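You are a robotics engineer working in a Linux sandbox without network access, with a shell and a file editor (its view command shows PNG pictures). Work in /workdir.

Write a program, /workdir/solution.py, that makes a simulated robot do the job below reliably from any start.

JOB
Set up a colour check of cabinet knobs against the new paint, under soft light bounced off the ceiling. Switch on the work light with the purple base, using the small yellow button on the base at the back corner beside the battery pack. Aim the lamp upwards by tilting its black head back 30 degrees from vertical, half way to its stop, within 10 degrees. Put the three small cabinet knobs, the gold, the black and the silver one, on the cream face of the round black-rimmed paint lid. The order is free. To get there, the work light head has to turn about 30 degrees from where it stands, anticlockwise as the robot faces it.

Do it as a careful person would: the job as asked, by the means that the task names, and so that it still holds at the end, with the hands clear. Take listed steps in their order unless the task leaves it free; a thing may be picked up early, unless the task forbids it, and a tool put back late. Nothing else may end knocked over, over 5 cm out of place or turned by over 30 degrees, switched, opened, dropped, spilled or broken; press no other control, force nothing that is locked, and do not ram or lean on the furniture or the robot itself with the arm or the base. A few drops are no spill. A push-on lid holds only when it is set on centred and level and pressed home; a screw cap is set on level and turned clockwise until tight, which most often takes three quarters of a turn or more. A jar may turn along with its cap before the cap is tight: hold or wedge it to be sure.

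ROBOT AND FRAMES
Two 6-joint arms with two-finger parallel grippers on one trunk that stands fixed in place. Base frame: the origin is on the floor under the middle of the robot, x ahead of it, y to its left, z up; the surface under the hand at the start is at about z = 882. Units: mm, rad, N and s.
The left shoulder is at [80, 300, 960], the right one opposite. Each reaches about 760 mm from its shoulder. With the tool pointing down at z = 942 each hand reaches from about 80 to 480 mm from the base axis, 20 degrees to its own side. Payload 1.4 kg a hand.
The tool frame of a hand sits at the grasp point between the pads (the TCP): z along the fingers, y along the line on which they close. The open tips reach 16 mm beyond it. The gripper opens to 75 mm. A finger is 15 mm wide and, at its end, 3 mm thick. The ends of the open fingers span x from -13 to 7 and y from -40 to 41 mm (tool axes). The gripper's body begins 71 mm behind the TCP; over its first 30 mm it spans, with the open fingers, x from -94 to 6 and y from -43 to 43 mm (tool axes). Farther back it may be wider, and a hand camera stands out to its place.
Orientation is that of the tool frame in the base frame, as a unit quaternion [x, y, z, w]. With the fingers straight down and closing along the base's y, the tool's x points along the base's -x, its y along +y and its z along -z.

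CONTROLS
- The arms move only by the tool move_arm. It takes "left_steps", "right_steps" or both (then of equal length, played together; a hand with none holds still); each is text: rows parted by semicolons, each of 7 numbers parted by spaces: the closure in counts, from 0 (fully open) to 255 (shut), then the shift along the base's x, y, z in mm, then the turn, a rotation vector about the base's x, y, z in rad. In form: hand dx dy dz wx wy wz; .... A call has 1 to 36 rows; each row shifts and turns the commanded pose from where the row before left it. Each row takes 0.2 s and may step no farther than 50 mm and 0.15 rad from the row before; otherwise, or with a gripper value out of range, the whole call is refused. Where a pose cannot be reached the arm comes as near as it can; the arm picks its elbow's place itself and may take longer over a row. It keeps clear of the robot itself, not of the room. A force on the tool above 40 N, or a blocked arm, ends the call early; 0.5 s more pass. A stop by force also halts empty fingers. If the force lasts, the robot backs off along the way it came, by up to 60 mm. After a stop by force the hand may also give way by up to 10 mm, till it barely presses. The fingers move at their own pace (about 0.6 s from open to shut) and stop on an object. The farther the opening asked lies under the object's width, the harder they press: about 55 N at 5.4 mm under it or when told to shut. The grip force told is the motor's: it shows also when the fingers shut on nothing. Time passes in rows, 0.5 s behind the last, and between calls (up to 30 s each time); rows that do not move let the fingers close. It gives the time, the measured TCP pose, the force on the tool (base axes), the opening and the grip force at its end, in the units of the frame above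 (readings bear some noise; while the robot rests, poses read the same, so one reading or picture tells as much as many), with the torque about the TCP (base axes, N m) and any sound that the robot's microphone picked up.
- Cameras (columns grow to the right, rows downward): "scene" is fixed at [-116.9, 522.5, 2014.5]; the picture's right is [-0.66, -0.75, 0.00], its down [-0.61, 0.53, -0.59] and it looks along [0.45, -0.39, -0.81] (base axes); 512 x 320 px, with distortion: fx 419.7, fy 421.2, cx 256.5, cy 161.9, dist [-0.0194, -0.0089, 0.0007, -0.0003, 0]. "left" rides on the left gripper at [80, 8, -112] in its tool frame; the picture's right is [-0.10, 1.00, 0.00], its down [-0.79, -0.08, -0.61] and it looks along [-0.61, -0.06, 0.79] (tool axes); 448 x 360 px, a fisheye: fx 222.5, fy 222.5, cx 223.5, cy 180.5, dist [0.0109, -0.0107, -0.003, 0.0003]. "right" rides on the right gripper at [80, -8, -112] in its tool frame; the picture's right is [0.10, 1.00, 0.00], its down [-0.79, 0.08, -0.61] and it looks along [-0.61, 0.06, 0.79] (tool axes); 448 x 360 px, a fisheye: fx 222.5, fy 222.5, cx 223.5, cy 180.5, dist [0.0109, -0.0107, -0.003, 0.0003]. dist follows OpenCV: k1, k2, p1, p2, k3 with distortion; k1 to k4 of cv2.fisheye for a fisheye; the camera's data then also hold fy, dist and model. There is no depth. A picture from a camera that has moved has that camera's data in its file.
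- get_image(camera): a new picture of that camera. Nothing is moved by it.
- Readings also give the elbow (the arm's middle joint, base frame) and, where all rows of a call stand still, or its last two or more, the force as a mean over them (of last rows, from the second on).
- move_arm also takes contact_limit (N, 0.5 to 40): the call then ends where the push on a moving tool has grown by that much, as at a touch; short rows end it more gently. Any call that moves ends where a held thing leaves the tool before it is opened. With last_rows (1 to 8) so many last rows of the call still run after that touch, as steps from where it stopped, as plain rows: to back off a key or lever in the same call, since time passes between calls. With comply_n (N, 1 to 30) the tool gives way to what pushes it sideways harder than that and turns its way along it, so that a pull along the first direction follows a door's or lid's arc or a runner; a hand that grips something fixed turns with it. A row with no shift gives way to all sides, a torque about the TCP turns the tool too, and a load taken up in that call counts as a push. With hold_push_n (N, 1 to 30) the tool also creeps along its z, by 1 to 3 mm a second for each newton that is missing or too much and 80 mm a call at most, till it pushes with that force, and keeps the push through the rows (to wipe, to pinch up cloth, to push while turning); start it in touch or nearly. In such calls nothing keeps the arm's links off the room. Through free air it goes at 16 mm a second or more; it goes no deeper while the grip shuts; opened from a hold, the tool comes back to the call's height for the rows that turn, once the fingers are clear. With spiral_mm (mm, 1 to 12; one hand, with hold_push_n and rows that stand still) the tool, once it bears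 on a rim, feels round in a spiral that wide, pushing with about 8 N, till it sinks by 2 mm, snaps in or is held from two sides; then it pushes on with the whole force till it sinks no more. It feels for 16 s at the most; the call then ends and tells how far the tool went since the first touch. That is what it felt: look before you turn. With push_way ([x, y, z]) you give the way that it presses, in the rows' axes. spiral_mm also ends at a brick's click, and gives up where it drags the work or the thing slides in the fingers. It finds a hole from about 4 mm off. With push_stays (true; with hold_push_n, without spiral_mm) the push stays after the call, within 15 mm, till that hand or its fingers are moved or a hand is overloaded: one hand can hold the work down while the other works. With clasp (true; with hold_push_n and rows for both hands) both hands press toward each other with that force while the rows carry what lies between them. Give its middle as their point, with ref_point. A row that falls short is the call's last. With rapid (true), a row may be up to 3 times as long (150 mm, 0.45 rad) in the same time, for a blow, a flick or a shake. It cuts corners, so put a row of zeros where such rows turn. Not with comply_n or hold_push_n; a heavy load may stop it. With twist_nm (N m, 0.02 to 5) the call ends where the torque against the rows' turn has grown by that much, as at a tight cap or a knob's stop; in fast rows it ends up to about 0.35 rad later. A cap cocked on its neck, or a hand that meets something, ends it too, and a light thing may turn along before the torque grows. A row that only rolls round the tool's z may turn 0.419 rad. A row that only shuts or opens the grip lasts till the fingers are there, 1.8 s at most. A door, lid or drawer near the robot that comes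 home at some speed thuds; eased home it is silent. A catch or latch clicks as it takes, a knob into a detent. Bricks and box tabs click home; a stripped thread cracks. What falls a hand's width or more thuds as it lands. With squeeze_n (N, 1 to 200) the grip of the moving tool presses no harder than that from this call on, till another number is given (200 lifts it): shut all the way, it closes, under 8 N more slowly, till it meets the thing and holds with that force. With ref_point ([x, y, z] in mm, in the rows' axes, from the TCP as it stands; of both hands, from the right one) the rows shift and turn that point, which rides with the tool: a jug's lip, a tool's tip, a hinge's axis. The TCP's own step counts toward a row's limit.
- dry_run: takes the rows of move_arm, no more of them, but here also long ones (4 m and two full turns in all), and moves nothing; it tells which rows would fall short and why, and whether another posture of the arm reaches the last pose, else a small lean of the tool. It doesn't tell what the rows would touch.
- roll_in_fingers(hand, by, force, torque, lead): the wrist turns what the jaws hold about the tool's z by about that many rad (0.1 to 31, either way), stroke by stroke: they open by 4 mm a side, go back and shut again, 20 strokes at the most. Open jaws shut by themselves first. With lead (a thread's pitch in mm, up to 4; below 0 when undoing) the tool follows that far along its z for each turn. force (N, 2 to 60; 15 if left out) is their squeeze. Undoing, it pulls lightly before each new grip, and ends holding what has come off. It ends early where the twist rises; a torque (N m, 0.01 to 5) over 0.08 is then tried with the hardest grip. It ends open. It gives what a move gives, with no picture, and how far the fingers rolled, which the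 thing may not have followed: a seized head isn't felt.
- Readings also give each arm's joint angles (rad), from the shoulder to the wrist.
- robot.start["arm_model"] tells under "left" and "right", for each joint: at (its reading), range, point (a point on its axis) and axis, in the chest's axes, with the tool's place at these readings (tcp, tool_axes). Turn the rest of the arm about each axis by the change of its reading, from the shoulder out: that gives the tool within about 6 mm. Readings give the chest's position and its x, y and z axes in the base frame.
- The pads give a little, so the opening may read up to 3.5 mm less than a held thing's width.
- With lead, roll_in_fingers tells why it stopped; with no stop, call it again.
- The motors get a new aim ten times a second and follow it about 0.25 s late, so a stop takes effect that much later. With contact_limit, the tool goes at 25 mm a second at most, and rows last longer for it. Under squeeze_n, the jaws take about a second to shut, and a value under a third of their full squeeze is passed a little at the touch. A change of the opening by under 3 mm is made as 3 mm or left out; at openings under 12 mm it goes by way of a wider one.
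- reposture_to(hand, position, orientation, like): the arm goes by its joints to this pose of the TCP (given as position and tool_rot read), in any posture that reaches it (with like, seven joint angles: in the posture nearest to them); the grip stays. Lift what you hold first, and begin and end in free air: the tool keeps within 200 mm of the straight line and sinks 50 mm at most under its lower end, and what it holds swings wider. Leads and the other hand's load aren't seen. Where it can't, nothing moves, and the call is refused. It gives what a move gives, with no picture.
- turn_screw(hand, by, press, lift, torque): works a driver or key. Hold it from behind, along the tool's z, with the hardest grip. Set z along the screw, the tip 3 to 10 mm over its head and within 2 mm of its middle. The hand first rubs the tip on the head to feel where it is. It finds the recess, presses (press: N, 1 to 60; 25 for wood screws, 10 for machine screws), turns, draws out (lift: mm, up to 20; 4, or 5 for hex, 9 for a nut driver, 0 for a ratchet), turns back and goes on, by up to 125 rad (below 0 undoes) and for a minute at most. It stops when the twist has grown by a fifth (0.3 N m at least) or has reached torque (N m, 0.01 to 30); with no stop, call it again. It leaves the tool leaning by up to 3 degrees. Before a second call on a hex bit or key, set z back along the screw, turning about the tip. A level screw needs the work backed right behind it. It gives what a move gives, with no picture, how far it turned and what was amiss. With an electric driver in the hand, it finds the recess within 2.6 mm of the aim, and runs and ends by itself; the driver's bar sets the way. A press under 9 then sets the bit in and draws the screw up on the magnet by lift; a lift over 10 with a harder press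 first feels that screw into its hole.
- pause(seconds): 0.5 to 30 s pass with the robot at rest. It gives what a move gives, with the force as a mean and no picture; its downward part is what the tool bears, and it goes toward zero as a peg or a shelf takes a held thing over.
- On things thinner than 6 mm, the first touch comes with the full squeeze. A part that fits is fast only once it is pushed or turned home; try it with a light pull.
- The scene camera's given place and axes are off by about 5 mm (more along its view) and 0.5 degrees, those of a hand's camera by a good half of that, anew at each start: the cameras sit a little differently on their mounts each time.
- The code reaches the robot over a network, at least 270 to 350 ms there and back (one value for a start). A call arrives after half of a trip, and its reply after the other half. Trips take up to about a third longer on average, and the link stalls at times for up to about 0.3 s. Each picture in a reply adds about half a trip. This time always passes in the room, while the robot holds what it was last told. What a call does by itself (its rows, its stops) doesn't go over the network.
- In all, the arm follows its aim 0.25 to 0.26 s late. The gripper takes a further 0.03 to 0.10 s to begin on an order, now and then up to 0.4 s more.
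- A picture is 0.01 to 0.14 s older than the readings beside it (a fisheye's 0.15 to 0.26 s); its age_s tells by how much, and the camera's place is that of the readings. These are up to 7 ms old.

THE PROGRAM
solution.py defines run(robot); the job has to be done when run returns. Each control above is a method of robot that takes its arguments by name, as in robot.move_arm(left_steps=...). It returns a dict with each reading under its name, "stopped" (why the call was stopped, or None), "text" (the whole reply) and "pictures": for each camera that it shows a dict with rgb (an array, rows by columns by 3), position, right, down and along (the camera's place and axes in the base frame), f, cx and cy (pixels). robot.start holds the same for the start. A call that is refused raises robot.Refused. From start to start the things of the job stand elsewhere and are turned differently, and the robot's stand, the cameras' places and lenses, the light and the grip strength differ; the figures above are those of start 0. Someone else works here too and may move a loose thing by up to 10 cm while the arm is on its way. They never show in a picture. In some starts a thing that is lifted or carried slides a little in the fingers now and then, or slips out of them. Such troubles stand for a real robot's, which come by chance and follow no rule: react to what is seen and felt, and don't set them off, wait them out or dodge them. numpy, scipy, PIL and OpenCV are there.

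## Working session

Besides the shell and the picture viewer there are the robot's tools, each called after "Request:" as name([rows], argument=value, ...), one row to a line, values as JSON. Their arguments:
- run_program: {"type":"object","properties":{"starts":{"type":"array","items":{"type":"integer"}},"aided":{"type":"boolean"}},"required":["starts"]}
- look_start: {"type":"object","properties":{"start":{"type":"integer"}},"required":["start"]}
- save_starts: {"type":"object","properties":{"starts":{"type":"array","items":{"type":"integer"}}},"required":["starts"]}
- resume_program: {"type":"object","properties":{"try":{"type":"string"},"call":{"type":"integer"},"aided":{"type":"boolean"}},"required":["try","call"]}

Start 0 reads:
t: 0.0
left_position: [307.2, 300.3, 886.4]
left_tool_rot: [0.003, 1.0, 0.003, 0.006]
left_wrist_force: [-1.1, -0.4, -0.1]
left_torque: [0.01, 0.03, 0.02]
left_finger_gap: 75.0
left_gripper_force: 0.0
left_joint angles: [0.003, 0.131, 0.0, 2.065, 0.934, 1.576, -0.002]
left_elbow: [114.0, 300.1, 1222.0]
right_position: [306.6, -297.4, 884.1]
right_tool_rot: [-0.004, 1.0, 0.005, 0.003]
right_wrist_force: [0.4, -0.4, 0.2]
right_torque: [-0.03, 0.0, -0.01]
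right_finger_gap: 75.0
right_gripper_force: 0.1
right_joint angles: [0.005, 0.138, 0.0, 2.066, 0.932, 1.56, -0.003]
right_elbow: [116.0, -300.0, 1221.0]
chest position: [-0.1, 0.0, 959.9]
chest axes: [[1.0, 0.0, 0.0], [0.0, 1.0, 0.0], [0.0, 0.0, 1.0]]
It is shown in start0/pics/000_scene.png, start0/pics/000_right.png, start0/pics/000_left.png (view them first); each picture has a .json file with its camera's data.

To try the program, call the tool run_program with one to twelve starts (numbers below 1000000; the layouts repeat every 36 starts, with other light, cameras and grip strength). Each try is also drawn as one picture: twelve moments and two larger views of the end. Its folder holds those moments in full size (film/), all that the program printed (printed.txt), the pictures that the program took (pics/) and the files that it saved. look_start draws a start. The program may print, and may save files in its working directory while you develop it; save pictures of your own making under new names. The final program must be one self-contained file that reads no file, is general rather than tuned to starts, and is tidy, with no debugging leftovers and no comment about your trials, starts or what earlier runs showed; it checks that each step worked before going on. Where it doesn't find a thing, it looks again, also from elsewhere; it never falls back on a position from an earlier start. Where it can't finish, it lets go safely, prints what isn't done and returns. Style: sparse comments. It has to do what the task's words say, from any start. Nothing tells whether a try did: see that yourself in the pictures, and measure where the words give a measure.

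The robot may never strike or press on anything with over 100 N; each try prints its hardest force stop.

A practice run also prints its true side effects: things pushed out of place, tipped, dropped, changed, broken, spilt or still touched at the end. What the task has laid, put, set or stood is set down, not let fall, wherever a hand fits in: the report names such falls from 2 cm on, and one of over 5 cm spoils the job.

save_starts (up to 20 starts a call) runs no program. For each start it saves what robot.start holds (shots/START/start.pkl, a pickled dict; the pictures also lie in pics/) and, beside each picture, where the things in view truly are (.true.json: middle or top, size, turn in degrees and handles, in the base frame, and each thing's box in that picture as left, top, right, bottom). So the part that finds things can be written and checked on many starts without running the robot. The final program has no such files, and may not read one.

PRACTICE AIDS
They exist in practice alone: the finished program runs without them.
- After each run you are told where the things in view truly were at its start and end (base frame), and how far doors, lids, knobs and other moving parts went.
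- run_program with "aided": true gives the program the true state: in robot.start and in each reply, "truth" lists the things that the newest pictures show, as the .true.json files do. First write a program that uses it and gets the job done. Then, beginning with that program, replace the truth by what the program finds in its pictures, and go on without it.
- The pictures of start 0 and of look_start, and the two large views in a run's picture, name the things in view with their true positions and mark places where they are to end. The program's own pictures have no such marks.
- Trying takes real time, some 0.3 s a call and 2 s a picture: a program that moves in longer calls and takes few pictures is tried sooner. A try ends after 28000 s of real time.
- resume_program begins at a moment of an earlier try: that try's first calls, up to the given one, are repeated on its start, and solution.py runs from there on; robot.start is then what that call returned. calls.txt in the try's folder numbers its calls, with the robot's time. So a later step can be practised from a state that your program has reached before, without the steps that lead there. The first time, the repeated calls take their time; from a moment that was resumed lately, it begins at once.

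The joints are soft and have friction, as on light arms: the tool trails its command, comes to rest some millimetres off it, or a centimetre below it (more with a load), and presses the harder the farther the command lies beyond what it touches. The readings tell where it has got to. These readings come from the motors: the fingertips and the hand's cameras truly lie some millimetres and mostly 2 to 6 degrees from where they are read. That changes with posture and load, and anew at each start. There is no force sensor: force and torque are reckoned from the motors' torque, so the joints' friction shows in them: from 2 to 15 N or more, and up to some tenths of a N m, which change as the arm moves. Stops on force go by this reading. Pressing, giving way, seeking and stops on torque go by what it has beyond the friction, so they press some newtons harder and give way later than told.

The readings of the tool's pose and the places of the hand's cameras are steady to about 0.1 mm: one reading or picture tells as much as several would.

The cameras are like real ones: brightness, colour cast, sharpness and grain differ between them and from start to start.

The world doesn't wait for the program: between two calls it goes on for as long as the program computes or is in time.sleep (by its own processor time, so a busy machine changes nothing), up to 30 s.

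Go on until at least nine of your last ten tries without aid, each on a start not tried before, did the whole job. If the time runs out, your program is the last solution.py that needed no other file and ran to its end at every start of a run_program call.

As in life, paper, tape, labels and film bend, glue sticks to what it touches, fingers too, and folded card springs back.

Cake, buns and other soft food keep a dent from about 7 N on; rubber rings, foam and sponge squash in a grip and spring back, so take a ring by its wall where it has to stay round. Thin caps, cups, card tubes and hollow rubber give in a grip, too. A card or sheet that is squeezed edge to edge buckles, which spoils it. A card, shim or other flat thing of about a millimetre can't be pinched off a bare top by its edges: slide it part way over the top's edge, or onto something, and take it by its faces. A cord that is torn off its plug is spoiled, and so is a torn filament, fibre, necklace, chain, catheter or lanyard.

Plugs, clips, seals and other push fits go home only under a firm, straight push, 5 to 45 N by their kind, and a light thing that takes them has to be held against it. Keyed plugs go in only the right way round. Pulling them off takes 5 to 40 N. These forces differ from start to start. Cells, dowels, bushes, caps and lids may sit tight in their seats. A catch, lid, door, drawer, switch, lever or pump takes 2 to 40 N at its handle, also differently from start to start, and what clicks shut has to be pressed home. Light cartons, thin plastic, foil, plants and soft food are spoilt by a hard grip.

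```bash
cd /workdir; ls -laR . | head -50; cat start0/pics/*.json; nproc; python3 -c "import cv2, scipy, numpy; print(cv2.__version__, scipy.__version__, numpy.__version__)"
```

```text
.:
total 16
drwxr-xr-x  4 agent agent 4096 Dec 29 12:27 .
drwxr-xr-x 22 root  root  4096 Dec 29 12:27 ..
drwxr-xr-x  2 agent agent 4096 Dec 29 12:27 pics
drwxr-xr-x  3 agent agent 4096 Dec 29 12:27 start0

./pics:
total 8
drwxr-xr-x 2 agent agent 4096 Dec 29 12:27 .
drwxr-xr-x 4 agent agent 4096 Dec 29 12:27 ..

./start0:
total 12
drwxr-xr-x 3 agent agent 4096 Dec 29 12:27 .
drwxr-xr-x 4 agent agent 4096 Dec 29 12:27 ..
drwxr-xr-x 2 agent agent 4096 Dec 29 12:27 pics

./start0/pics:
total 824
drwxr-xr-x 2 agent agent   4096 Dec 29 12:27 .
drwxr-xr-x 3 agent agent   4096 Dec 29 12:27 ..
-rw-r--r-- 1 agent agent    270 Jan  1  1970 000_left.json
-rw-r--r-- 1 agent agent 262814 Jan  1  1970 000_left.png
-rw-r--r-- 1 agent agent    271 Jan  1  1970 000_right.json
-rw-r--r-- 1 agent agent 252755 Jan  1  1970 000_right.png
-rw-r--r-- 1 agent agent    278 Jan  1  1970 000_scene.json
-rw-r--r-- 1 agent agent 302602 Jan  1  1970 000_scene.png
{"position": [225.2, 308.6, 998.0], "right": [0.1015, 0.9948, 0.0088], "down": [0.7784, -0.085, 0.622], "along": [0.6195, -0.0563, -0.7829], "f": 222.5, "cx": 223.5, "cy": 180.5, "fy": 222.5, "dist": [0.0109, -0.0107, -0.003, 0.0003], "model": "fisheye", "age_s": 0.227}{"position": [226.7, -307.5, 995.2], "right": [-0.1071, 0.9942, 0.0104], "down": [0.7828, 0.0779, 0.6175], "along": [0.613, 0.0744, -0.7866], "f": 222.5, "cx": 223.5, "cy": 180.5, "fy": 222.5, "dist": [0.0109, -0.0107, -0.003, 0.0003], "model": "fisheye", "age_s": 0.212}{"position": [-116.9, 522.5, 2014.5], "right": [-0.6574, -0.7535, 0.0], "down": [-0.6071, 0.5296, -0.5924], "along": [0.4464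, -0.3895, -0.8056], "f": 419.7, "cx": 256.5, "cy": 161.9, "fy": 421.2, "dist": [-0.0194, -0.0089, 0.0007, -0.0003, 0], "model": "radial", "age_s": 0.094}2
4.12.0 1.16.1 2.3.5
```

View /workdir/start0/pics/000_scene.png

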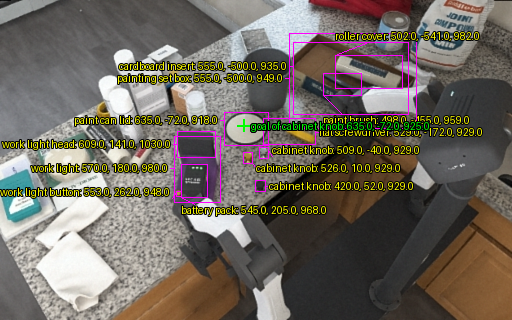

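View /workdir/start0/pics/000_right.png

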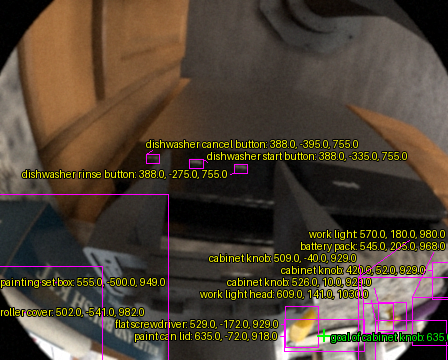

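View /workdir/start0/pics/000_left.png

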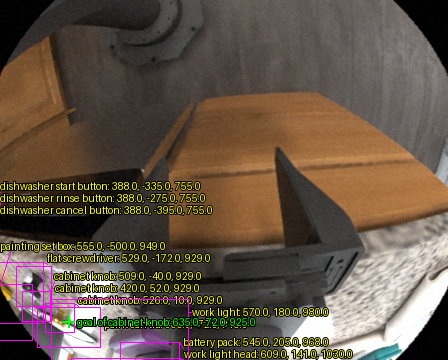

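Request:
save_starts(starts=[0,1,2,3,4,5,6,7,8,9,10,11,12,13,14,15,16,17,18,19])

```text
shots/0: start.pkl, pics/000_scene.true.json, pics/000_right.true.json, pics/000_left.true.json
shots/1: start.pkl, pics/000_scene.true.json, pics/000_right.true.json, pics/000_left.true.json
shots/2: start.pkl, pics/000_scene.true.json, pics/000_right.true.json, pics/000_left.true.json
shots/3: start.pkl, pics/000_scene.true.json, pics/000_right.true.json, pics/000_left.true.json
shots/4: start.pkl, pics/000_scene.true.json, pics/000_right.true.json, pics/000_left.true.json
shots/5: start.pkl, pics/000_scene.true.json, pics/000_right.true.json, pics/000_left.true.json
shots/6: start.pkl, pics/000_scene.true.json, pics/000_right.true.json, pics/000_left.true.json
shots/7: start.pkl, pics/000_scene.true.json, pics/000_right.true.json, pics/000_left.true.json
shots/8: start.pkl, pics/000_scene.true.json, pics/000_right.true.json, pics/000_left.true.json
shots/9: start.pkl, pics/000_scene.true.json, pics/000_right.true.json, pics/000_left.true.json
shots/10: start.pkl, pics/000_scene.true.json, pics/000_right.true.json, pics/000_left.true.json
shots/11: start.pkl, pics/000_scene.true.json, pics/000_right.true.json, pics/000_left.true.json
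shots/12: start.pkl, pics/000_scene.true.json, pics/000_right.true.json, pics/000_left.true.json
shots/13: start.pkl, pics/000_scene.true.json, pics/000_right.true.json, pics/000_left.true.json
shots/14: start.pkl, pics/000_scene.true.json, pics/000_right.true.json, pics/000_left.true.json
shots/15: start.pkl, pics/000_scene.true.json, pics/000_right.true.json, pics/000_left.true.json
shots/16: start.pkl, pics/000_scene.true.json, pics/000_right.true.json, pics/000_left.true.json
shots/17: start.pkl, pics/000_scene.true.json, pics/000_right.true.json, pics/000_left.true.json
shots/18: start.pkl, pics/000_scene.true.json, pics/000_right.true.json, pics/000_left.true.json
shots/19: start.pkl, pics/000_scene.true.json, pics/000_right.true.json, pics/000_left.true.json
```

Request:
look_start(start=1)

```text
t: 0.0
left_position: [308.4, 300.2, 884.3]
left_tool_rot: [-0.001, 1.0, -0.004, 0.005]
left_wrist_force: [-0.3, 0.0, -0.5]
left_torque: [-0.01, 0.0, -0.01]
left_finger_gap: 75.0
left_gripper_force: 0.1
left_joint angles: [-0.005, 0.14, 0.0, 2.063, 0.93, 1.564, -0.003]
left_elbow: [117.0, 299.8, 1221.2]
right_position: [308.3, -298.0, 884.6]
right_tool_rot: [-0.004, 1.0, 0.003, 0.006]
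right_wrist_force: [0.7, 1.0, 0.2]
right_torque: [0.02, 0.02, 0.0]
right_finger_gap: 75.0
right_gripper_force: 0.0
right_joint angles: [0.005, 0.138, 0.0, 2.065, 0.929, 1.566, -0.003]
right_elbow: [116.0, -300.1, 1221.2]
chest position: [-0.0, -0.1, 960.1]
chest axes: [[1.0, 0.0, 0.0], [0.0, 1.0, 0.0], [0.0, 0.0, 1.0]]
pictures: runs/002_start1/pics/000_scene.png, runs/002_start1/pics/000_right.png, runs/002_start1/pics/000_left.png
```

Request:
save_starts(starts=[20,21,22,23,24,25,26,27,28,29,30,31,32,33,34,35])

```text
shots/20: start.pkl, pics/000_scene.true.json, pics/000_right.true.json, pics/000_left.true.json
shots/21: start.pkl, pics/000_scene.true.json, pics/000_right.true.json, pics/000_left.true.json
shots/22: start.pkl, pics/000_scene.true.json, pics/000_right.true.json, pics/000_left.true.json
shots/23: start.pkl, pics/000_scene.true.json, pics/000_right.true.json, pics/000_left.true.json
shots/24: start.pkl, pics/000_scene.true.json, pics/000_right.true.json, pics/000_left.true.json
shots/25: start.pkl, pics/000_scene.true.json, pics/000_right.true.json, pics/000_left.true.json
shots/26: start.pkl, pics/000_scene.true.json, pics/000_right.true.json, pics/000_left.true.json
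shots/27: start.pkl, pics/000_scene.true.json, pics/000_right.true.json, pics/000_left.true.json
shots/28: start.pkl, pics/000_scene.true.json, pics/000_right.true.json, pics/000_left.true.json
shots/29: start.pkl, pics/000_scene.true.json, pics/000_right.true.json, pics/000_left.true.json
shots/30: start.pkl, pics/000_scene.true.json, pics/000_right.true.json, pics/000_left.true.json
shots/31: start.pkl, pics/000_scene.true.json, pics/000_right.true.json, pics/000_left.true.json
shots/32: start.pkl, pics/000_scene.true.json, pics/000_right.true.json, pics/000_left.true.json
shots/33: start.pkl, pics/000_scene.true.json, pics/000_right.true.json, pics/000_left.true.json
shots/34: start.pkl, pics/000_scene.true.json, pics/000_right.true.json, pics/000_left.true.json
shots/35: start.pkl, pics/000_scene.true.json, pics/000_right.true.json, pics/000_left.true.json
```

```bash
cd /workdir; ls shots/0 shots/0/pics; cat shots/0/pics/000_scene.true.json; echo; python3 -c "
import pickle
d=pickle.load(open('shots/0/start.pkl','rb'))
for k,v in d.items():
    if k=='pictures':
        for c,p in v.items(): print(c,{a:(b if a!='rgb' else b.shape) for a,b in p.items()})
    else: print(repr(k),repr(v))
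"
```

```text
shots/0:
pics
start.pkl

shots/0/pics:
000_left.json
000_left.png
000_left.true.json
000_right.json
000_right.png
000_right.true.json
000_scene.json
000_scene.png
000_scene.true.json
{"time_s": 0.0, "things": [{"name": "work light button", "centre": [553.0, 262.0, 948.0], "handles": [[553.0, 262.0, 950.0]], "moves": "slides", "axis": [0.0, 0.0, -1.0], "now": -0.0, "shut_open": [0.0, 3.0], "box": [176, 191, 181, 196]}, {"name": "work light head", "centre": [609.0, 141.0, 1030.0], "handles": [[609.0, 141.0, 1075.0]], "moves": "turns", "axis": [-0.71, -0.71, 0.0], "pivot": [609.0, 141.0, 1030.0], "now": 0.0, "shut_open": [0.0, 60.0], "box": [177, 131, 215, 157]}, {"name": "cabinet knob", "centre": [526.0, 10.0, 929.0], "size": [31.0, 31.0, 28.0], "yaw": -99.0, "tilt": 0, "foot_top_z": [915.0, 943.0], "box": [243, 152, 252, 163]}, {"name": "paint can lid", "centre": [635.0, -72.0, 918.0], "size": [150.0, 150.0, 7.0], "yaw": -90.0, "tilt": 0, "foot_top_z": [915.0, 922.0], "box": [224, 112, 268, 145]}, {"name": "cabinet knob", "centre": [420.0, 52.0, 929.0], "size": [31.0, 31.0, 28.0], "yaw": 132.0, "tilt": 0, "foot_top_z": [915.0, 943.0], "box": [255, 180, 265, 191]}, {"name": "cabinet knob", "centre": [509.0, -40.0, 929.0], "size": [31.0, 31.0, 28.0], "yaw": 22.0, "tilt": 0, "foot_top_z": [915.0, 943.0], "box": [259, 147, 268, 158]}, {"name": "dishwasher rinse button", "centre": [388.0, -275.0, 755.0], "handles": [[386.0, -275.0, 755.0]], "moves": "slides", "axis": [1.0, 0.0, 0.0], "now": -0.0, "shut_open": [0.0, 3.0]}, {"name": "dishwasher start button", "centre": [388.0, -335.0, 755.0], "handles": [[386.0, -335.0, 755.0]], "moves": "slides", "axis": [1.0, 0.0, 0.0], "now": -0.0, "shut_open": [0.0, 3.0]}, {"name": "dishwasher cancel button", "centre": [388.0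, -395.0, 755.0], "handles": [[386.0, -395.0, 755.0]], "moves": "slides", "axis": [1.0, 0.0, 0.0], "now": -0.0, "shut_open": [0.0, 3.0]}, {"name": "flat screwdriver", "centre": [529.0, -172.0, 929.0], "size": [200.0, 29.0, 29.0], "yaw": 18.0, "tilt": 9, "foot_top_z": [913.0, 946.0], "box": [263, 118, 315, 144]}, {"name": "paint brush", "centre": [498.0, -455.0, 959.0], "size": [245.0, 40.0, 14.0], "yaw": -170.0, "tilt": 0, "foot_top_z": [952.0, 966.0], "box": [323, 73, 361, 95]}, {"name": "battery pack", "centre": [545.0, 205.0, 968.0], "size": [66.0, 98.0, 45.0], "yaw": 45.0, "tilt": 0, "foot_top_z": [945.0, 990.0], "box": [181, 164, 207, 197]}, {"name": "work light", "centre": [570.0, 180.0, 980.0], "size": [124.0, 180.0, 130.0], "yaw": 45.0, "tilt": 0, "foot_top_z": [915.0, 1045.0], "box": [174, 136, 220, 202]}, {"name": "painting set box", "centre": [555.0, -500.0, 949.0], "size": [420.0, 235.0, 68.0], "yaw": -169.0, "tilt": 0, "foot_top_z": [915.0, 983.0], "box": [289, 33, 416, 128]}, {"name": "cardboard insert", "centre": [555.0, -500.0, 935.0], "size": [390.0, 210.0, 34.0], "yaw": -169.0, "tilt": 0, "foot_top_z": [918.0, 952.0], "box": [293, 42, 408, 114]}, {"name": "roller cover", "centre": [502.0, -541.0, 982.0], "size": [230.0, 60.0, 60.0], "yaw": -162.0, "tilt": 0, "foot_top_z": [952.0, 1012.0], "box": [335, 55, 402, 88]}]}
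'stopped' None
'text' 't: 0.0\nleft_position: [307.2, 300.3, 886.4]\nleft_tool_rot: [0.003, 1.0, 0.003, 0.006]\nleft_wrist_force: [-1.1, -0.4, -0.1]\nleft_torque: [0.01, 0.03, 0.02]\nleft_finger_gap: 75.0\nleft_gripper_force: 0.0\nleft_joint angles: [0.003, 0.131, 0.0, 2.065, 0.934, 1.576, -0.002]\nleft_elbow: [114.0, 300.1, 1222.0]\nright_position: [306.6, -297.4, 884.1]\nright_tool_rot: [-0.004, 1.0, 0.005, 0.003]\nright_wrist_force: [0.4, -0.4, 0.2]\nright_torque: [-0.03, 0.0, -0.01]\nright_finger_gap: 75.0\nright_gripper_force: 0.1\nright_joint angles: [0.005, 0.138, 0.0, 2.066, 0.932, 1.56, -0.003]\nright_elbow: [116.0, -300.0, 1221.0]\nchest position: [-0.1, 0.0, 959.9]\nchest axes: [[1.0, 0.0, 0.0], [0.0, 1.0, 0.0], [0.0, 0.0, 1.0]]'
't' 0.0
'left_position' [307.2, 300.3, 886.4]
'left_tool_rot' [0.003, 1.0, 0.003, 0.006]
'left_wrist_force' [-1.1, -0.4, -0.1]
'left_torque' [0.01, 0.03, 0.02]
'left_finger_gap' 75.0
'left_gripper_force' 0.0
'left_joint angles' [0.003, 0.131, 0.0, 2.065, 0.934, 1.576, -0.002]
'left_elbow' [114.0, 300.1, 1222.0]
'right_position' [306.6, -297.4, 884.1]
'right_tool_rot' [-0.004, 1.0, 0.005, 0.003]
'right_wrist_force' [0.4, -0.4, 0.2]
'right_torque' [-0.03, 0.0, -0.01]
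'right_finger_gap' 75.0
'right_gripper_force' 0.1
'right_joint angles' [0.005, 0.138, 0.0, 2.066, 0.932, 1.56, -0.003]
'right_elbow' [116.0, -300.0, 1221.0]
'chest position' [-0.1, 0.0, 959.9]
'chest axes' [[1.0, 0.0, 0.0], [0.0, 1.0, 0.0], [0.0, 0.0, 1.0]]
scene {'position': array([-116.9,  522.5, 2014.5]), 'right': array([-0.6574, -0.7535,  0.    ]), 'down': array([-0.6071,  0.5296, -0.5924]), 'along': array([ 0.4464, -0.3895, -0.8056]), 'f': 419.7, 'cx': 256.5, 'cy': 161.9, 'fy': 421.2, 'dist': array([-0.0194, -0.0089,  0.0007, -0.0003,  0.    ]), 'model': 'radial', 'age_s': 0.094, 'rgb': (320, 512, 3)}
right {'position': array([ 226.7, -307.5,  995.2]), 'right': array([-0.1071,  0.9942,  0.0104]), 'down': array([0.7828, 0.0779, 0.6175]), 'along': array([ 0.613 ,  0.0744, -0.7866]), 'f': 222.5, 'cx': 223.5, 'cy': 180.5, 'fy': 222.5, 'dist': array([ 0.0109, -0.0107, -0.003 ,  0.0003]), 'model': 'fisheye', 'age_s': 0.212, 'rgb': (360, 448, 3)}
left {'position': array([225.2, 308.6, 998. ]), 'right': array([0.1015, 0.9948, 0.0088]), 'down': array([ 0.7784, -0.085 ,  0.622 ]), 'along': array([ 0.6195, -0.0563, -0.7829]), 'f': 222.5, 'cx': 223.5, 'cy': 180.5, 'fy': 222.5, 'dist': array([ 0.0109, -0.0107, -0.003 ,  0.0003]), 'model': 'fisheye', 'age_s': 0.227, 'rgb': (360, 448, 3)}
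'arm_model' {'left': {'at': [0.00297, 0.1302, 0.0, 2.06525, 0.93375, 1.57656, -0.00227], 'range': [[-2.58309, 3.01942], [-1.53589, 2.05949], [0.0, 0.0], [0.03491, 3.05433], [-1.53589, 1.53589], [0.03491, 3.10669], [-2.05949, 2.05949]], 'point': [[60.0, 300.0, -40.9], [80.0, 299.9, 0.0], [80.0, 299.9, 0.0], [114.3, 299.8, 261.8], [348.1, 299.1, 167.2], [388.5, 299.0, 93.7], [349.5, 299.3, 57.9]], 'axis': [[0.0, 0.0, -1.0], [0.003, 1.0, 0.0], [0.0, 0.0, 0.0], [0.003, 1.0, 0.0], [0.003, 1.0, 0.0], [0.9999, -0.003, 0.0125], [-0.0125, -0.0057, 0.9999]], 'slides': [False, False, False, False, False, False, False], 'tcp': [307.1, 300.3, -73.7], 'tool_axes': [[-0.9999, 0.0052, -0.0125], [0.0051, 1.0, 0.0057], [0.0125, 0.0057, -0.9999]]}, 'right': {'at': [0.00471, 0.13858, 0.0, 2.0656, 0.93253, 1.56102, -0.00419], 'range': [[-2.58309, 3.01942], [-1.53589, 2.05949], [0.0, 0.0], [0.03491, 3.05433], [-1.53589, 1.53589], [0.03491, 3.10669], [-2.05949, 2.05949]], 'point': [[60.0, -300.0, -40.9], [80.0, -299.9, 0.0], [80.0, -299.9, 0.0], [116.5, -299.7, 261.5], [349.5, -298.6, 164.8], [389.3, -298.5, 91.0], [350.0, -298.3, 55.5]], 'axis': [[0.0, 0.0, 1.0], [-0.0047, 1.0, 0.0], [0.0, 0.0, 0.0], [-0.0047, 1.0, 0.0], [-0.0047, 1.0, 0.0], [-1.0, -0.0047, -0.0048], [0.0048, 0.0097, -0.9999]], 'slides': [False, False, False, False, False, False, False], 'tcp': [306.6, -297.4, -75.7], 'tool_axes': [[-1.0, -0.0088, -0.0049], [-0.0088, 0.9999, 0.0097], [0.0048, 0.0097, -0.9999]]}}
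```

```bash
cd /workdir; mkdir -p dev view; cat > dev/tab.py <<'E'
import json,pickle,numpy as np
for s in range(36):
    T=json.load(open(f'shots/{s}/pics/000_scene.true.json'))['things']
    d=pickle.load(open(f'shots/{s}/start.pkl','rb'))
    g=lambda n:[t for t in T if t['name']==n]
    L=g('work light')[0];B=g('work light button');H=g('work light head');lid=g('paint can lid')[0]
    print(s,'L',L['centre'],L['yaw'],L['size'],'btn',B and B[0]['centre'],'piv',H and (H[0]['pivot'],H[0]['now']),'lid',lid['centre'],lid['size'][0],'\n    knobs',[k['centre'] for k in g('cabinet knob')],'sd',[(k['centre'],k['yaw']) for k in g('flat screwdriver')],'cam',d['pictures']['scene']['position'], d['left_position'])
print(set(t['name'] for s in range(36) for t in json.load(open(f'shots/{s}/pics/000_scene.true.json'))['things']))
E
python3 dev/tab.py | sed 's/\.0\([],)]\)/\1/g'
python3 -c "
import pickle,cv2,numpy as np
for k in range(3):
    ims=[pickle.load(open(f'shots/{s}/start.pkl','rb'))['pictures']['scene']['rgb'] for s in range(k*12,k*12+12)]
    m=np.vstack([np.hstack(ims[i*3:i*3+3]) for i in range(4)])
    cv2.imwrite(f'view/m{k}.png',m[...,::-1])
im=pickle.load(open(f'shots/0/start.pkl','rb'))['pictures']['scene']['rgb']
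cv2.imwrite('view/s0.png',cv2.resize(im[70:240,130:360,::-1],None,fx=5,fy=5,interpolation=cv2.INTER_CUBIC))
"
```

```text
0 L [570, 180, 980] 45.0 [124, 180, 130] btn [553, 262, 948] piv ([609, 141, 1030], 0) lid [635, -72, 918] 150.0 
    knobs [[526, 10, 929], [420, 52, 929], [509, -40, 929]] sd [([529, -172, 929], 18)] cam [-116.9  522.5 2014.5] [307.2, 300.3, 886.4]
1 L [570, 130, 980] 45.0 [124, 180, 130] btn [553, 212, 948] piv ([609, 91, 1030], 0) lid [649, -70, 918] 150.0 
    knobs [[463, -18, 929], [405, 94, 929], [446, -128, 929]] sd [([529, -222, 929], 18)] cam [1163.3 -241.9 1515.9] [308.4, 300.2, 884.3]
2 L [570, 130, 980] 45.0 [124, 180, 130] btn [553, 212, 948] piv ([609, 91, 1030], 0) lid [635, -122, 918] 150.0 
    knobs [[477, -69, 929], [433, -16, 929], [419, -132, 929]] sd [([529, -222, 929], 18)] cam [ 169.8  700.9 2030.6] [306.1, 297.9, 885]
3 L [570, 80, 980] 45.0 [124, 180, 130] btn [553, 162, 948] piv ([609, 41, 1030], 0) lid [635, -172, 918] 150.0 
    knobs [[514, -126, 929], [423, -69, 929], [517, -183, 929]] sd [([529, -272, 929], 18)] cam [  34.   901.3 1775.9] [307.2, 299.7, 884.6]
4 L [570, 130, 980] 45.0 [124, 180, 130] btn [553, 212, 948] piv ([609, 91, 1030], 0) lid [635, -122, 918] 150.0 
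    knobs [[528, -96, 929], [422, -58, 929], [453, -116, 929]] sd [([529, -222, 929], 18)] cam [   4.8  458.9 1660. ] [302.7, 301.9, 885.9]
5 L [570, 30, 980] 45.0 [124, 180, 130] btn [553, 112, 948] piv ([609, -9, 1030], 0) lid [635, -222, 918] 150.0 
    knobs [[465, -179, 929], [408, -93, 929], [477, -231, 929]] sd [([529, -322, 929], 18)] cam [1462.9 -197.2 1784.9] [306.8, 300, 885]
6 L [570, 80, 980] 45.0 [124, 180, 130] btn [553, 162, 948] piv ([609, 41, 1030], 0) lid [635, -172, 918] 150.0 
    knobs [[488, -126, 929], [410, -104, 929], [421, -169, 929]] sd [([529, -272, 929], 18)] cam [ 372.   686.2 1614.7] [305, 300.2, 884.5]
7 L [570, 30, 980] 45.0 [124, 180, 130] btn [553, 112, 948] piv ([609, -9, 1030], 0) lid [635, -222, 918] 150.0 
    knobs [[471, -189, 929], [406, -154, 929], [454, -242, 929]] sd [([529, -322, 929], 18)] cam [ 399.4  721.5 1598.9] [306, 298.1, 885]
8 L [570, 130, 980] 45.0 [124, 180, 130] btn [553, 212, 948] piv ([609, 91, 1030], 0) lid [635, -122, 918] 150.0 
    knobs [[466, -60, 929], [406, 94, 929], [440, -121, 929]] sd [([529, -222, 929], 18)] cam [1169.4 -167.1 1520.3] [306.4, 300.8, 884.3]
9 L [570, 130, 980] 45.0 [124, 180, 130] btn [553, 212, 948] piv ([609, 91, 1030], 0) lid [635, -122, 918] 150.0 
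    knobs [[445, -89, 929], [415, 24, 929], [398, -190, 929]] sd [([529, -222, 929], 18)] cam [ 352.6  481.4 1789.3] [307.5, 302.5, 884.6]
10 L [570, 130, 980] 45.0 [124, 180, 130] btn [553, 212, 948] piv ([609, 91, 1030], 0) lid [635, -122, 918] 150.0 
    knobs [[510, -80, 929], [448, -42, 929], [417, -111, 929]] sd [([529, -222, 929], 18)] cam [ 263.7  684.7 1561.9] [306.9, 299.2, 885.2]
11 L [570, -70, 980] 45.0 [124, 180, 130] btn [553, 12, 948] piv ([609, -109, 1030], 0) lid [635, -322, 918] 150.0 
    knobs [[422, -292, 929], [405, -116, 929], [490, -336, 929]] sd [([529, -422, 929], 18)] cam [ 353.6  501.8 1808.1] [306.7, 300.1, 885.6]
12 L [570, 130, 980] 45.0 [124, 180, 130] btn [553, 212, 948] piv ([609, 91, 1030], 0) lid [635, -122, 918] 150.0 
    knobs [[455, -85, 929], [419, -18, 929], [515, -132, 929]] sd [([529, -222, 929], 18)] cam [  78.4  435.4 1726.9] [302.3, 300.2, 891]
13 L [570, 180, 980] 45.0 [124, 180, 130] btn [553, 262, 948] piv ([609, 141, 1030], 0) lid [635, -72, 918] 150.0 
    knobs [[517, -15, 929], [411, 146, 929], [406, -69, 929]] sd [([529, -172, 929], 18)] cam [ 140.2  502.  1712.1] [306.2, 300.1, 884.8]
14 L [570, 180, 980] 45.0 [124, 180, 130] btn [553, 262, 948] piv ([609, 141, 1030], 0) lid [635, -72, 918] 150.0 
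    knobs [[517, -19, 929], [436, 18, 929], [410, -88, 929]] sd [([529, -172, 929], 18)] cam [-160.   547.6 1984.5] [306.1, 302.1, 884.4]
15 L [570, 130, 980] 45.0 [124, 180, 130] btn [553, 212, 948] piv ([609, 91, 1030], 0) lid [635, -122, 918] 150.0 
    knobs [[514, -90, 929], [420, -32, 929], [444, -118, 929]] sd [([529, -222, 929], 18)] cam [1076.8  -85.6 1669.1] [307.5, 300.1, 885]
16 L [570, 30, 980] 45.0 [124, 180, 130] btn [553, 112, 948] piv ([609, -9, 1030], 0) lid [635, -222, 918] 150.0 
    knobs [[525, -128, 929], [410, -104, 929], [457, -193, 929]] sd [([529, -322, 929], 18)] cam [ 489.   561.5 1777.4] [306.7, 297.7, 885.9]
17 L [570, 130, 980] 45.0 [124, 180, 130] btn [553, 212, 948] piv ([609, 91, 1030], 0) lid [635, -122, 918] 150.0 
    knobs [[513, -69, 929], [429, 72, 929], [447, -108, 929]] sd [([529, -222, 929], 18)] cam [1108.9  -54.  1639.8] [306.7, 301.4, 884.9]
18 L [570, 130, 980] 45.0 [124, 180, 130] btn [553, 212, 948] piv ([609, 91, 1030], 0) lid [635, -122, 918] 150.0 
    knobs [[512, -36, 929], [399, 93, 929], [401, -139, 929]] sd [([529, -222, 929], 18)] cam [1113.7  -59.3 1591. ] [307.2, 300.3, 885.2]
19 L [570, 30, 980] 45.0 [124, 180, 130] btn [553, 112, 948] piv ([609, -9, 1030], 0) lid [635, -222, 918] 150.0 
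    knobs [[491, -123, 929], [418, -107, 929], [436, -186, 929]] sd [([529, -322, 929], 18)] cam [ 213.7  549.5 1757.1] [302, 300.9, 890.5]
20 L [570, 30, 980] 45.0 [124, 180, 130] btn [553, 112, 948] piv ([609, -9, 1030], 0) lid [635, -222, 918] 150.0 
    knobs [[497, -114, 929], [399, -70, 929], [444, -219, 929]] sd [([529, -322, 929], 18)] cam [ 251.6  839.8 1985. ] [307.3, 301.9, 885.4]
21 L [570, 130, 980] 45.0 [124, 180, 130] btn [553, 212, 948] piv ([609, 91, 1030], 0) lid [635, -122, 918] 150.0 
    knobs [[486, -43, 929], [430, -21, 929], [432, -119, 929]] sd [([529, -222, 929], 18)] cam [ 966.  -185.  1744.3] [305.5, 300, 885.4]
22 L [570, 180, 980] 45.0 [124, 180, 130] btn [553, 262, 948] piv ([609, 141, 1030], 0) lid [635, -72, 918] 150.0 
    knobs [[507, 24, 929], [416, 68, 929], [501, -70, 929]] sd [([529, -172, 929], 18)] cam [ 524.4  822.  1989.4] [306.7, 300.3, 885]
23 L [570, 130, 980] 45.0 [124, 180, 130] btn [553, 212, 948] piv ([609, 91, 1030], 0) lid [635, -122, 918] 150.0 
    knobs [[521, -63, 929], [418, 52, 929], [424, -134, 929]] sd [([529, -222, 929], 18)] cam [ 235.6  528.7 1725.9] [306.2, 300.2, 885.6]
24 L [570, 30, 980] 45.0 [124, 180, 130] btn [553, 112, 948] piv ([609, -9, 1030], 0) lid [635, -222, 918] 150.0 
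    knobs [[526, -125, 929], [426, -93, 929], [486, -236, 929]] sd [([529, -322, 929], 18)] cam [-262.3  936.9 2206.2] [305.8, 302.7, 885.9]
25 L [570, 30, 980] 45.0 [124, 180, 130] btn [553, 112, 948] piv ([609, -9, 1030], 0) lid [635, -222, 918] 150.0 
    knobs [[505, -189, 929], [408, -104, 929], [423, -235, 929]] sd [([529, -322, 929], 18)] cam [1503.7 -246.5 1687.6] [306.1, 298, 885.6]
26 L [570, 130, 980] 45.0 [124, 180, 130] btn [553, 212, 948] piv ([609, 91, 1030], 0) lid [635, -122, 918] 150.0 
    knobs [[487, -22, 929], [397, 72, 929], [436, -119, 929]] sd [([529, -222, 929], 18)] cam [  -9.9  533.4 2070.9] [305.6, 300.1, 884.4]
27 L [570, 30, 980] 45.0 [124, 180, 130] btn [553, 112, 948] piv ([609, -9, 1030], 0) lid [645, -179, 918] 150.0 
    knobs [[526, -159, 929], [403, -95, 929], [443, -190, 929]] sd [([529, -322, 929], 18)] cam [1174.1 -244.6 1509.8] [306.5, 301.1, 884.8]
28 L [570, 30, 980] 45.0 [124, 180, 130] btn [553, 112, 948] piv ([609, -9, 1030], 0) lid [635, -222, 918] 150.0 
    knobs [[529, -161, 929], [482, -109, 929], [445, -177, 929]] sd [([529, -322, 929], 18)] cam [ 140.3  477.6 1771.6] [305.8, 298.1, 885.5]
29 L [570, 180, 980] 45.0 [124, 180, 130] btn [553, 262, 948] piv ([609, 141, 1030], 0) lid [630, -26, 918] 150.0 
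    knobs [[422, -13, 929], [403, 96, 929], [445, -78, 929]] sd [([529, -172, 929], 18)] cam [ 137.   660.5 2052. ] [306.8, 300.4, 885.4]
30 L [570, 30, 980] 45.0 [124, 180, 130] btn [553, 112, 948] piv ([609, -9, 1030], 0) lid [635, -222, 918] 150.0 
    knobs [[518, -132, 929], [411, -41, 929], [413, -164, 929]] sd [([529, -322, 929], 18)] cam [ 175.7  638.3 1666.6] [306.7, 298.2, 884.2]
31 L [570, 80, 980] 45.0 [124, 180, 130] btn [553, 162, 948] piv ([609, 41, 1030], 0) lid [635, -172, 918] 150.0 
    knobs [[517, -141, 929], [430, -96, 929], [520, -194, 929]] sd [([529, -272, 929], 18)] cam [ 206.5  506.2 1745.6] [307.4, 302.5, 885]
32 L [570, 130, 980] 45.0 [124, 180, 130] btn [553, 212, 948] piv ([609, 91, 1030], 0) lid [635, -122, 918] 150.0 
    knobs [[508, -57, 929], [423, 86, 929], [511, -145, 929]] sd [([529, -222, 929], 18)] cam [ 354.   682.5 1611.5] [306.2, 300.5, 885.5]
33 L [570, 30, 980] 45.0 [124, 180, 130] btn [553, 112, 948] piv ([609, -9, 1030], 0) lid [635, -222, 918] 150.0 
    knobs [[467, -177, 929], [415, -96, 929], [528, -230, 929]] sd [([529, -322, 929], 18)] cam [ 180.5  464.6 1763. ] [306.7, 297.8, 884.6]
34 L [570, 130, 980] 45.0 [124, 180, 130] btn [553, 212, 948] piv ([609, 91, 1030], 0) lid [635, -122, 918] 150.0 
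    knobs [[513, -103, 929], [425, 17, 929], [458, -123, 929]] sd [([529, -222, 929], 18)] cam [  46.   474.2 1675.9] [305.8, 300.9, 884.6]
35 L [570, 80, 980] 45.0 [124, 180, 130] btn [553, 162, 948] piv ([609, 41, 1030], 0) lid [635, -172, 918] 150.0 
    knobs [[478, -92, 929], [410, 36, 929], [421, -149, 929]] sd [([529, -272, 929], 18)] cam [  98.6  733.9 1998.1] [305.7, 299.9, 884.1]
{'cardboard insert', 'cabinet knob', 'paint can lid', 'peninsula top drawer', 'work light head', 'dishwasher start button', 'roller cover', 'small terry rag', 'dishwasher cancel button', 'flat screwdriver', 'dishwasher door', 'painting set box', 'paint brush', 'dishwasher rinse button', 'terry rag', 'work light button', 'work light', 'battery pack'}
```

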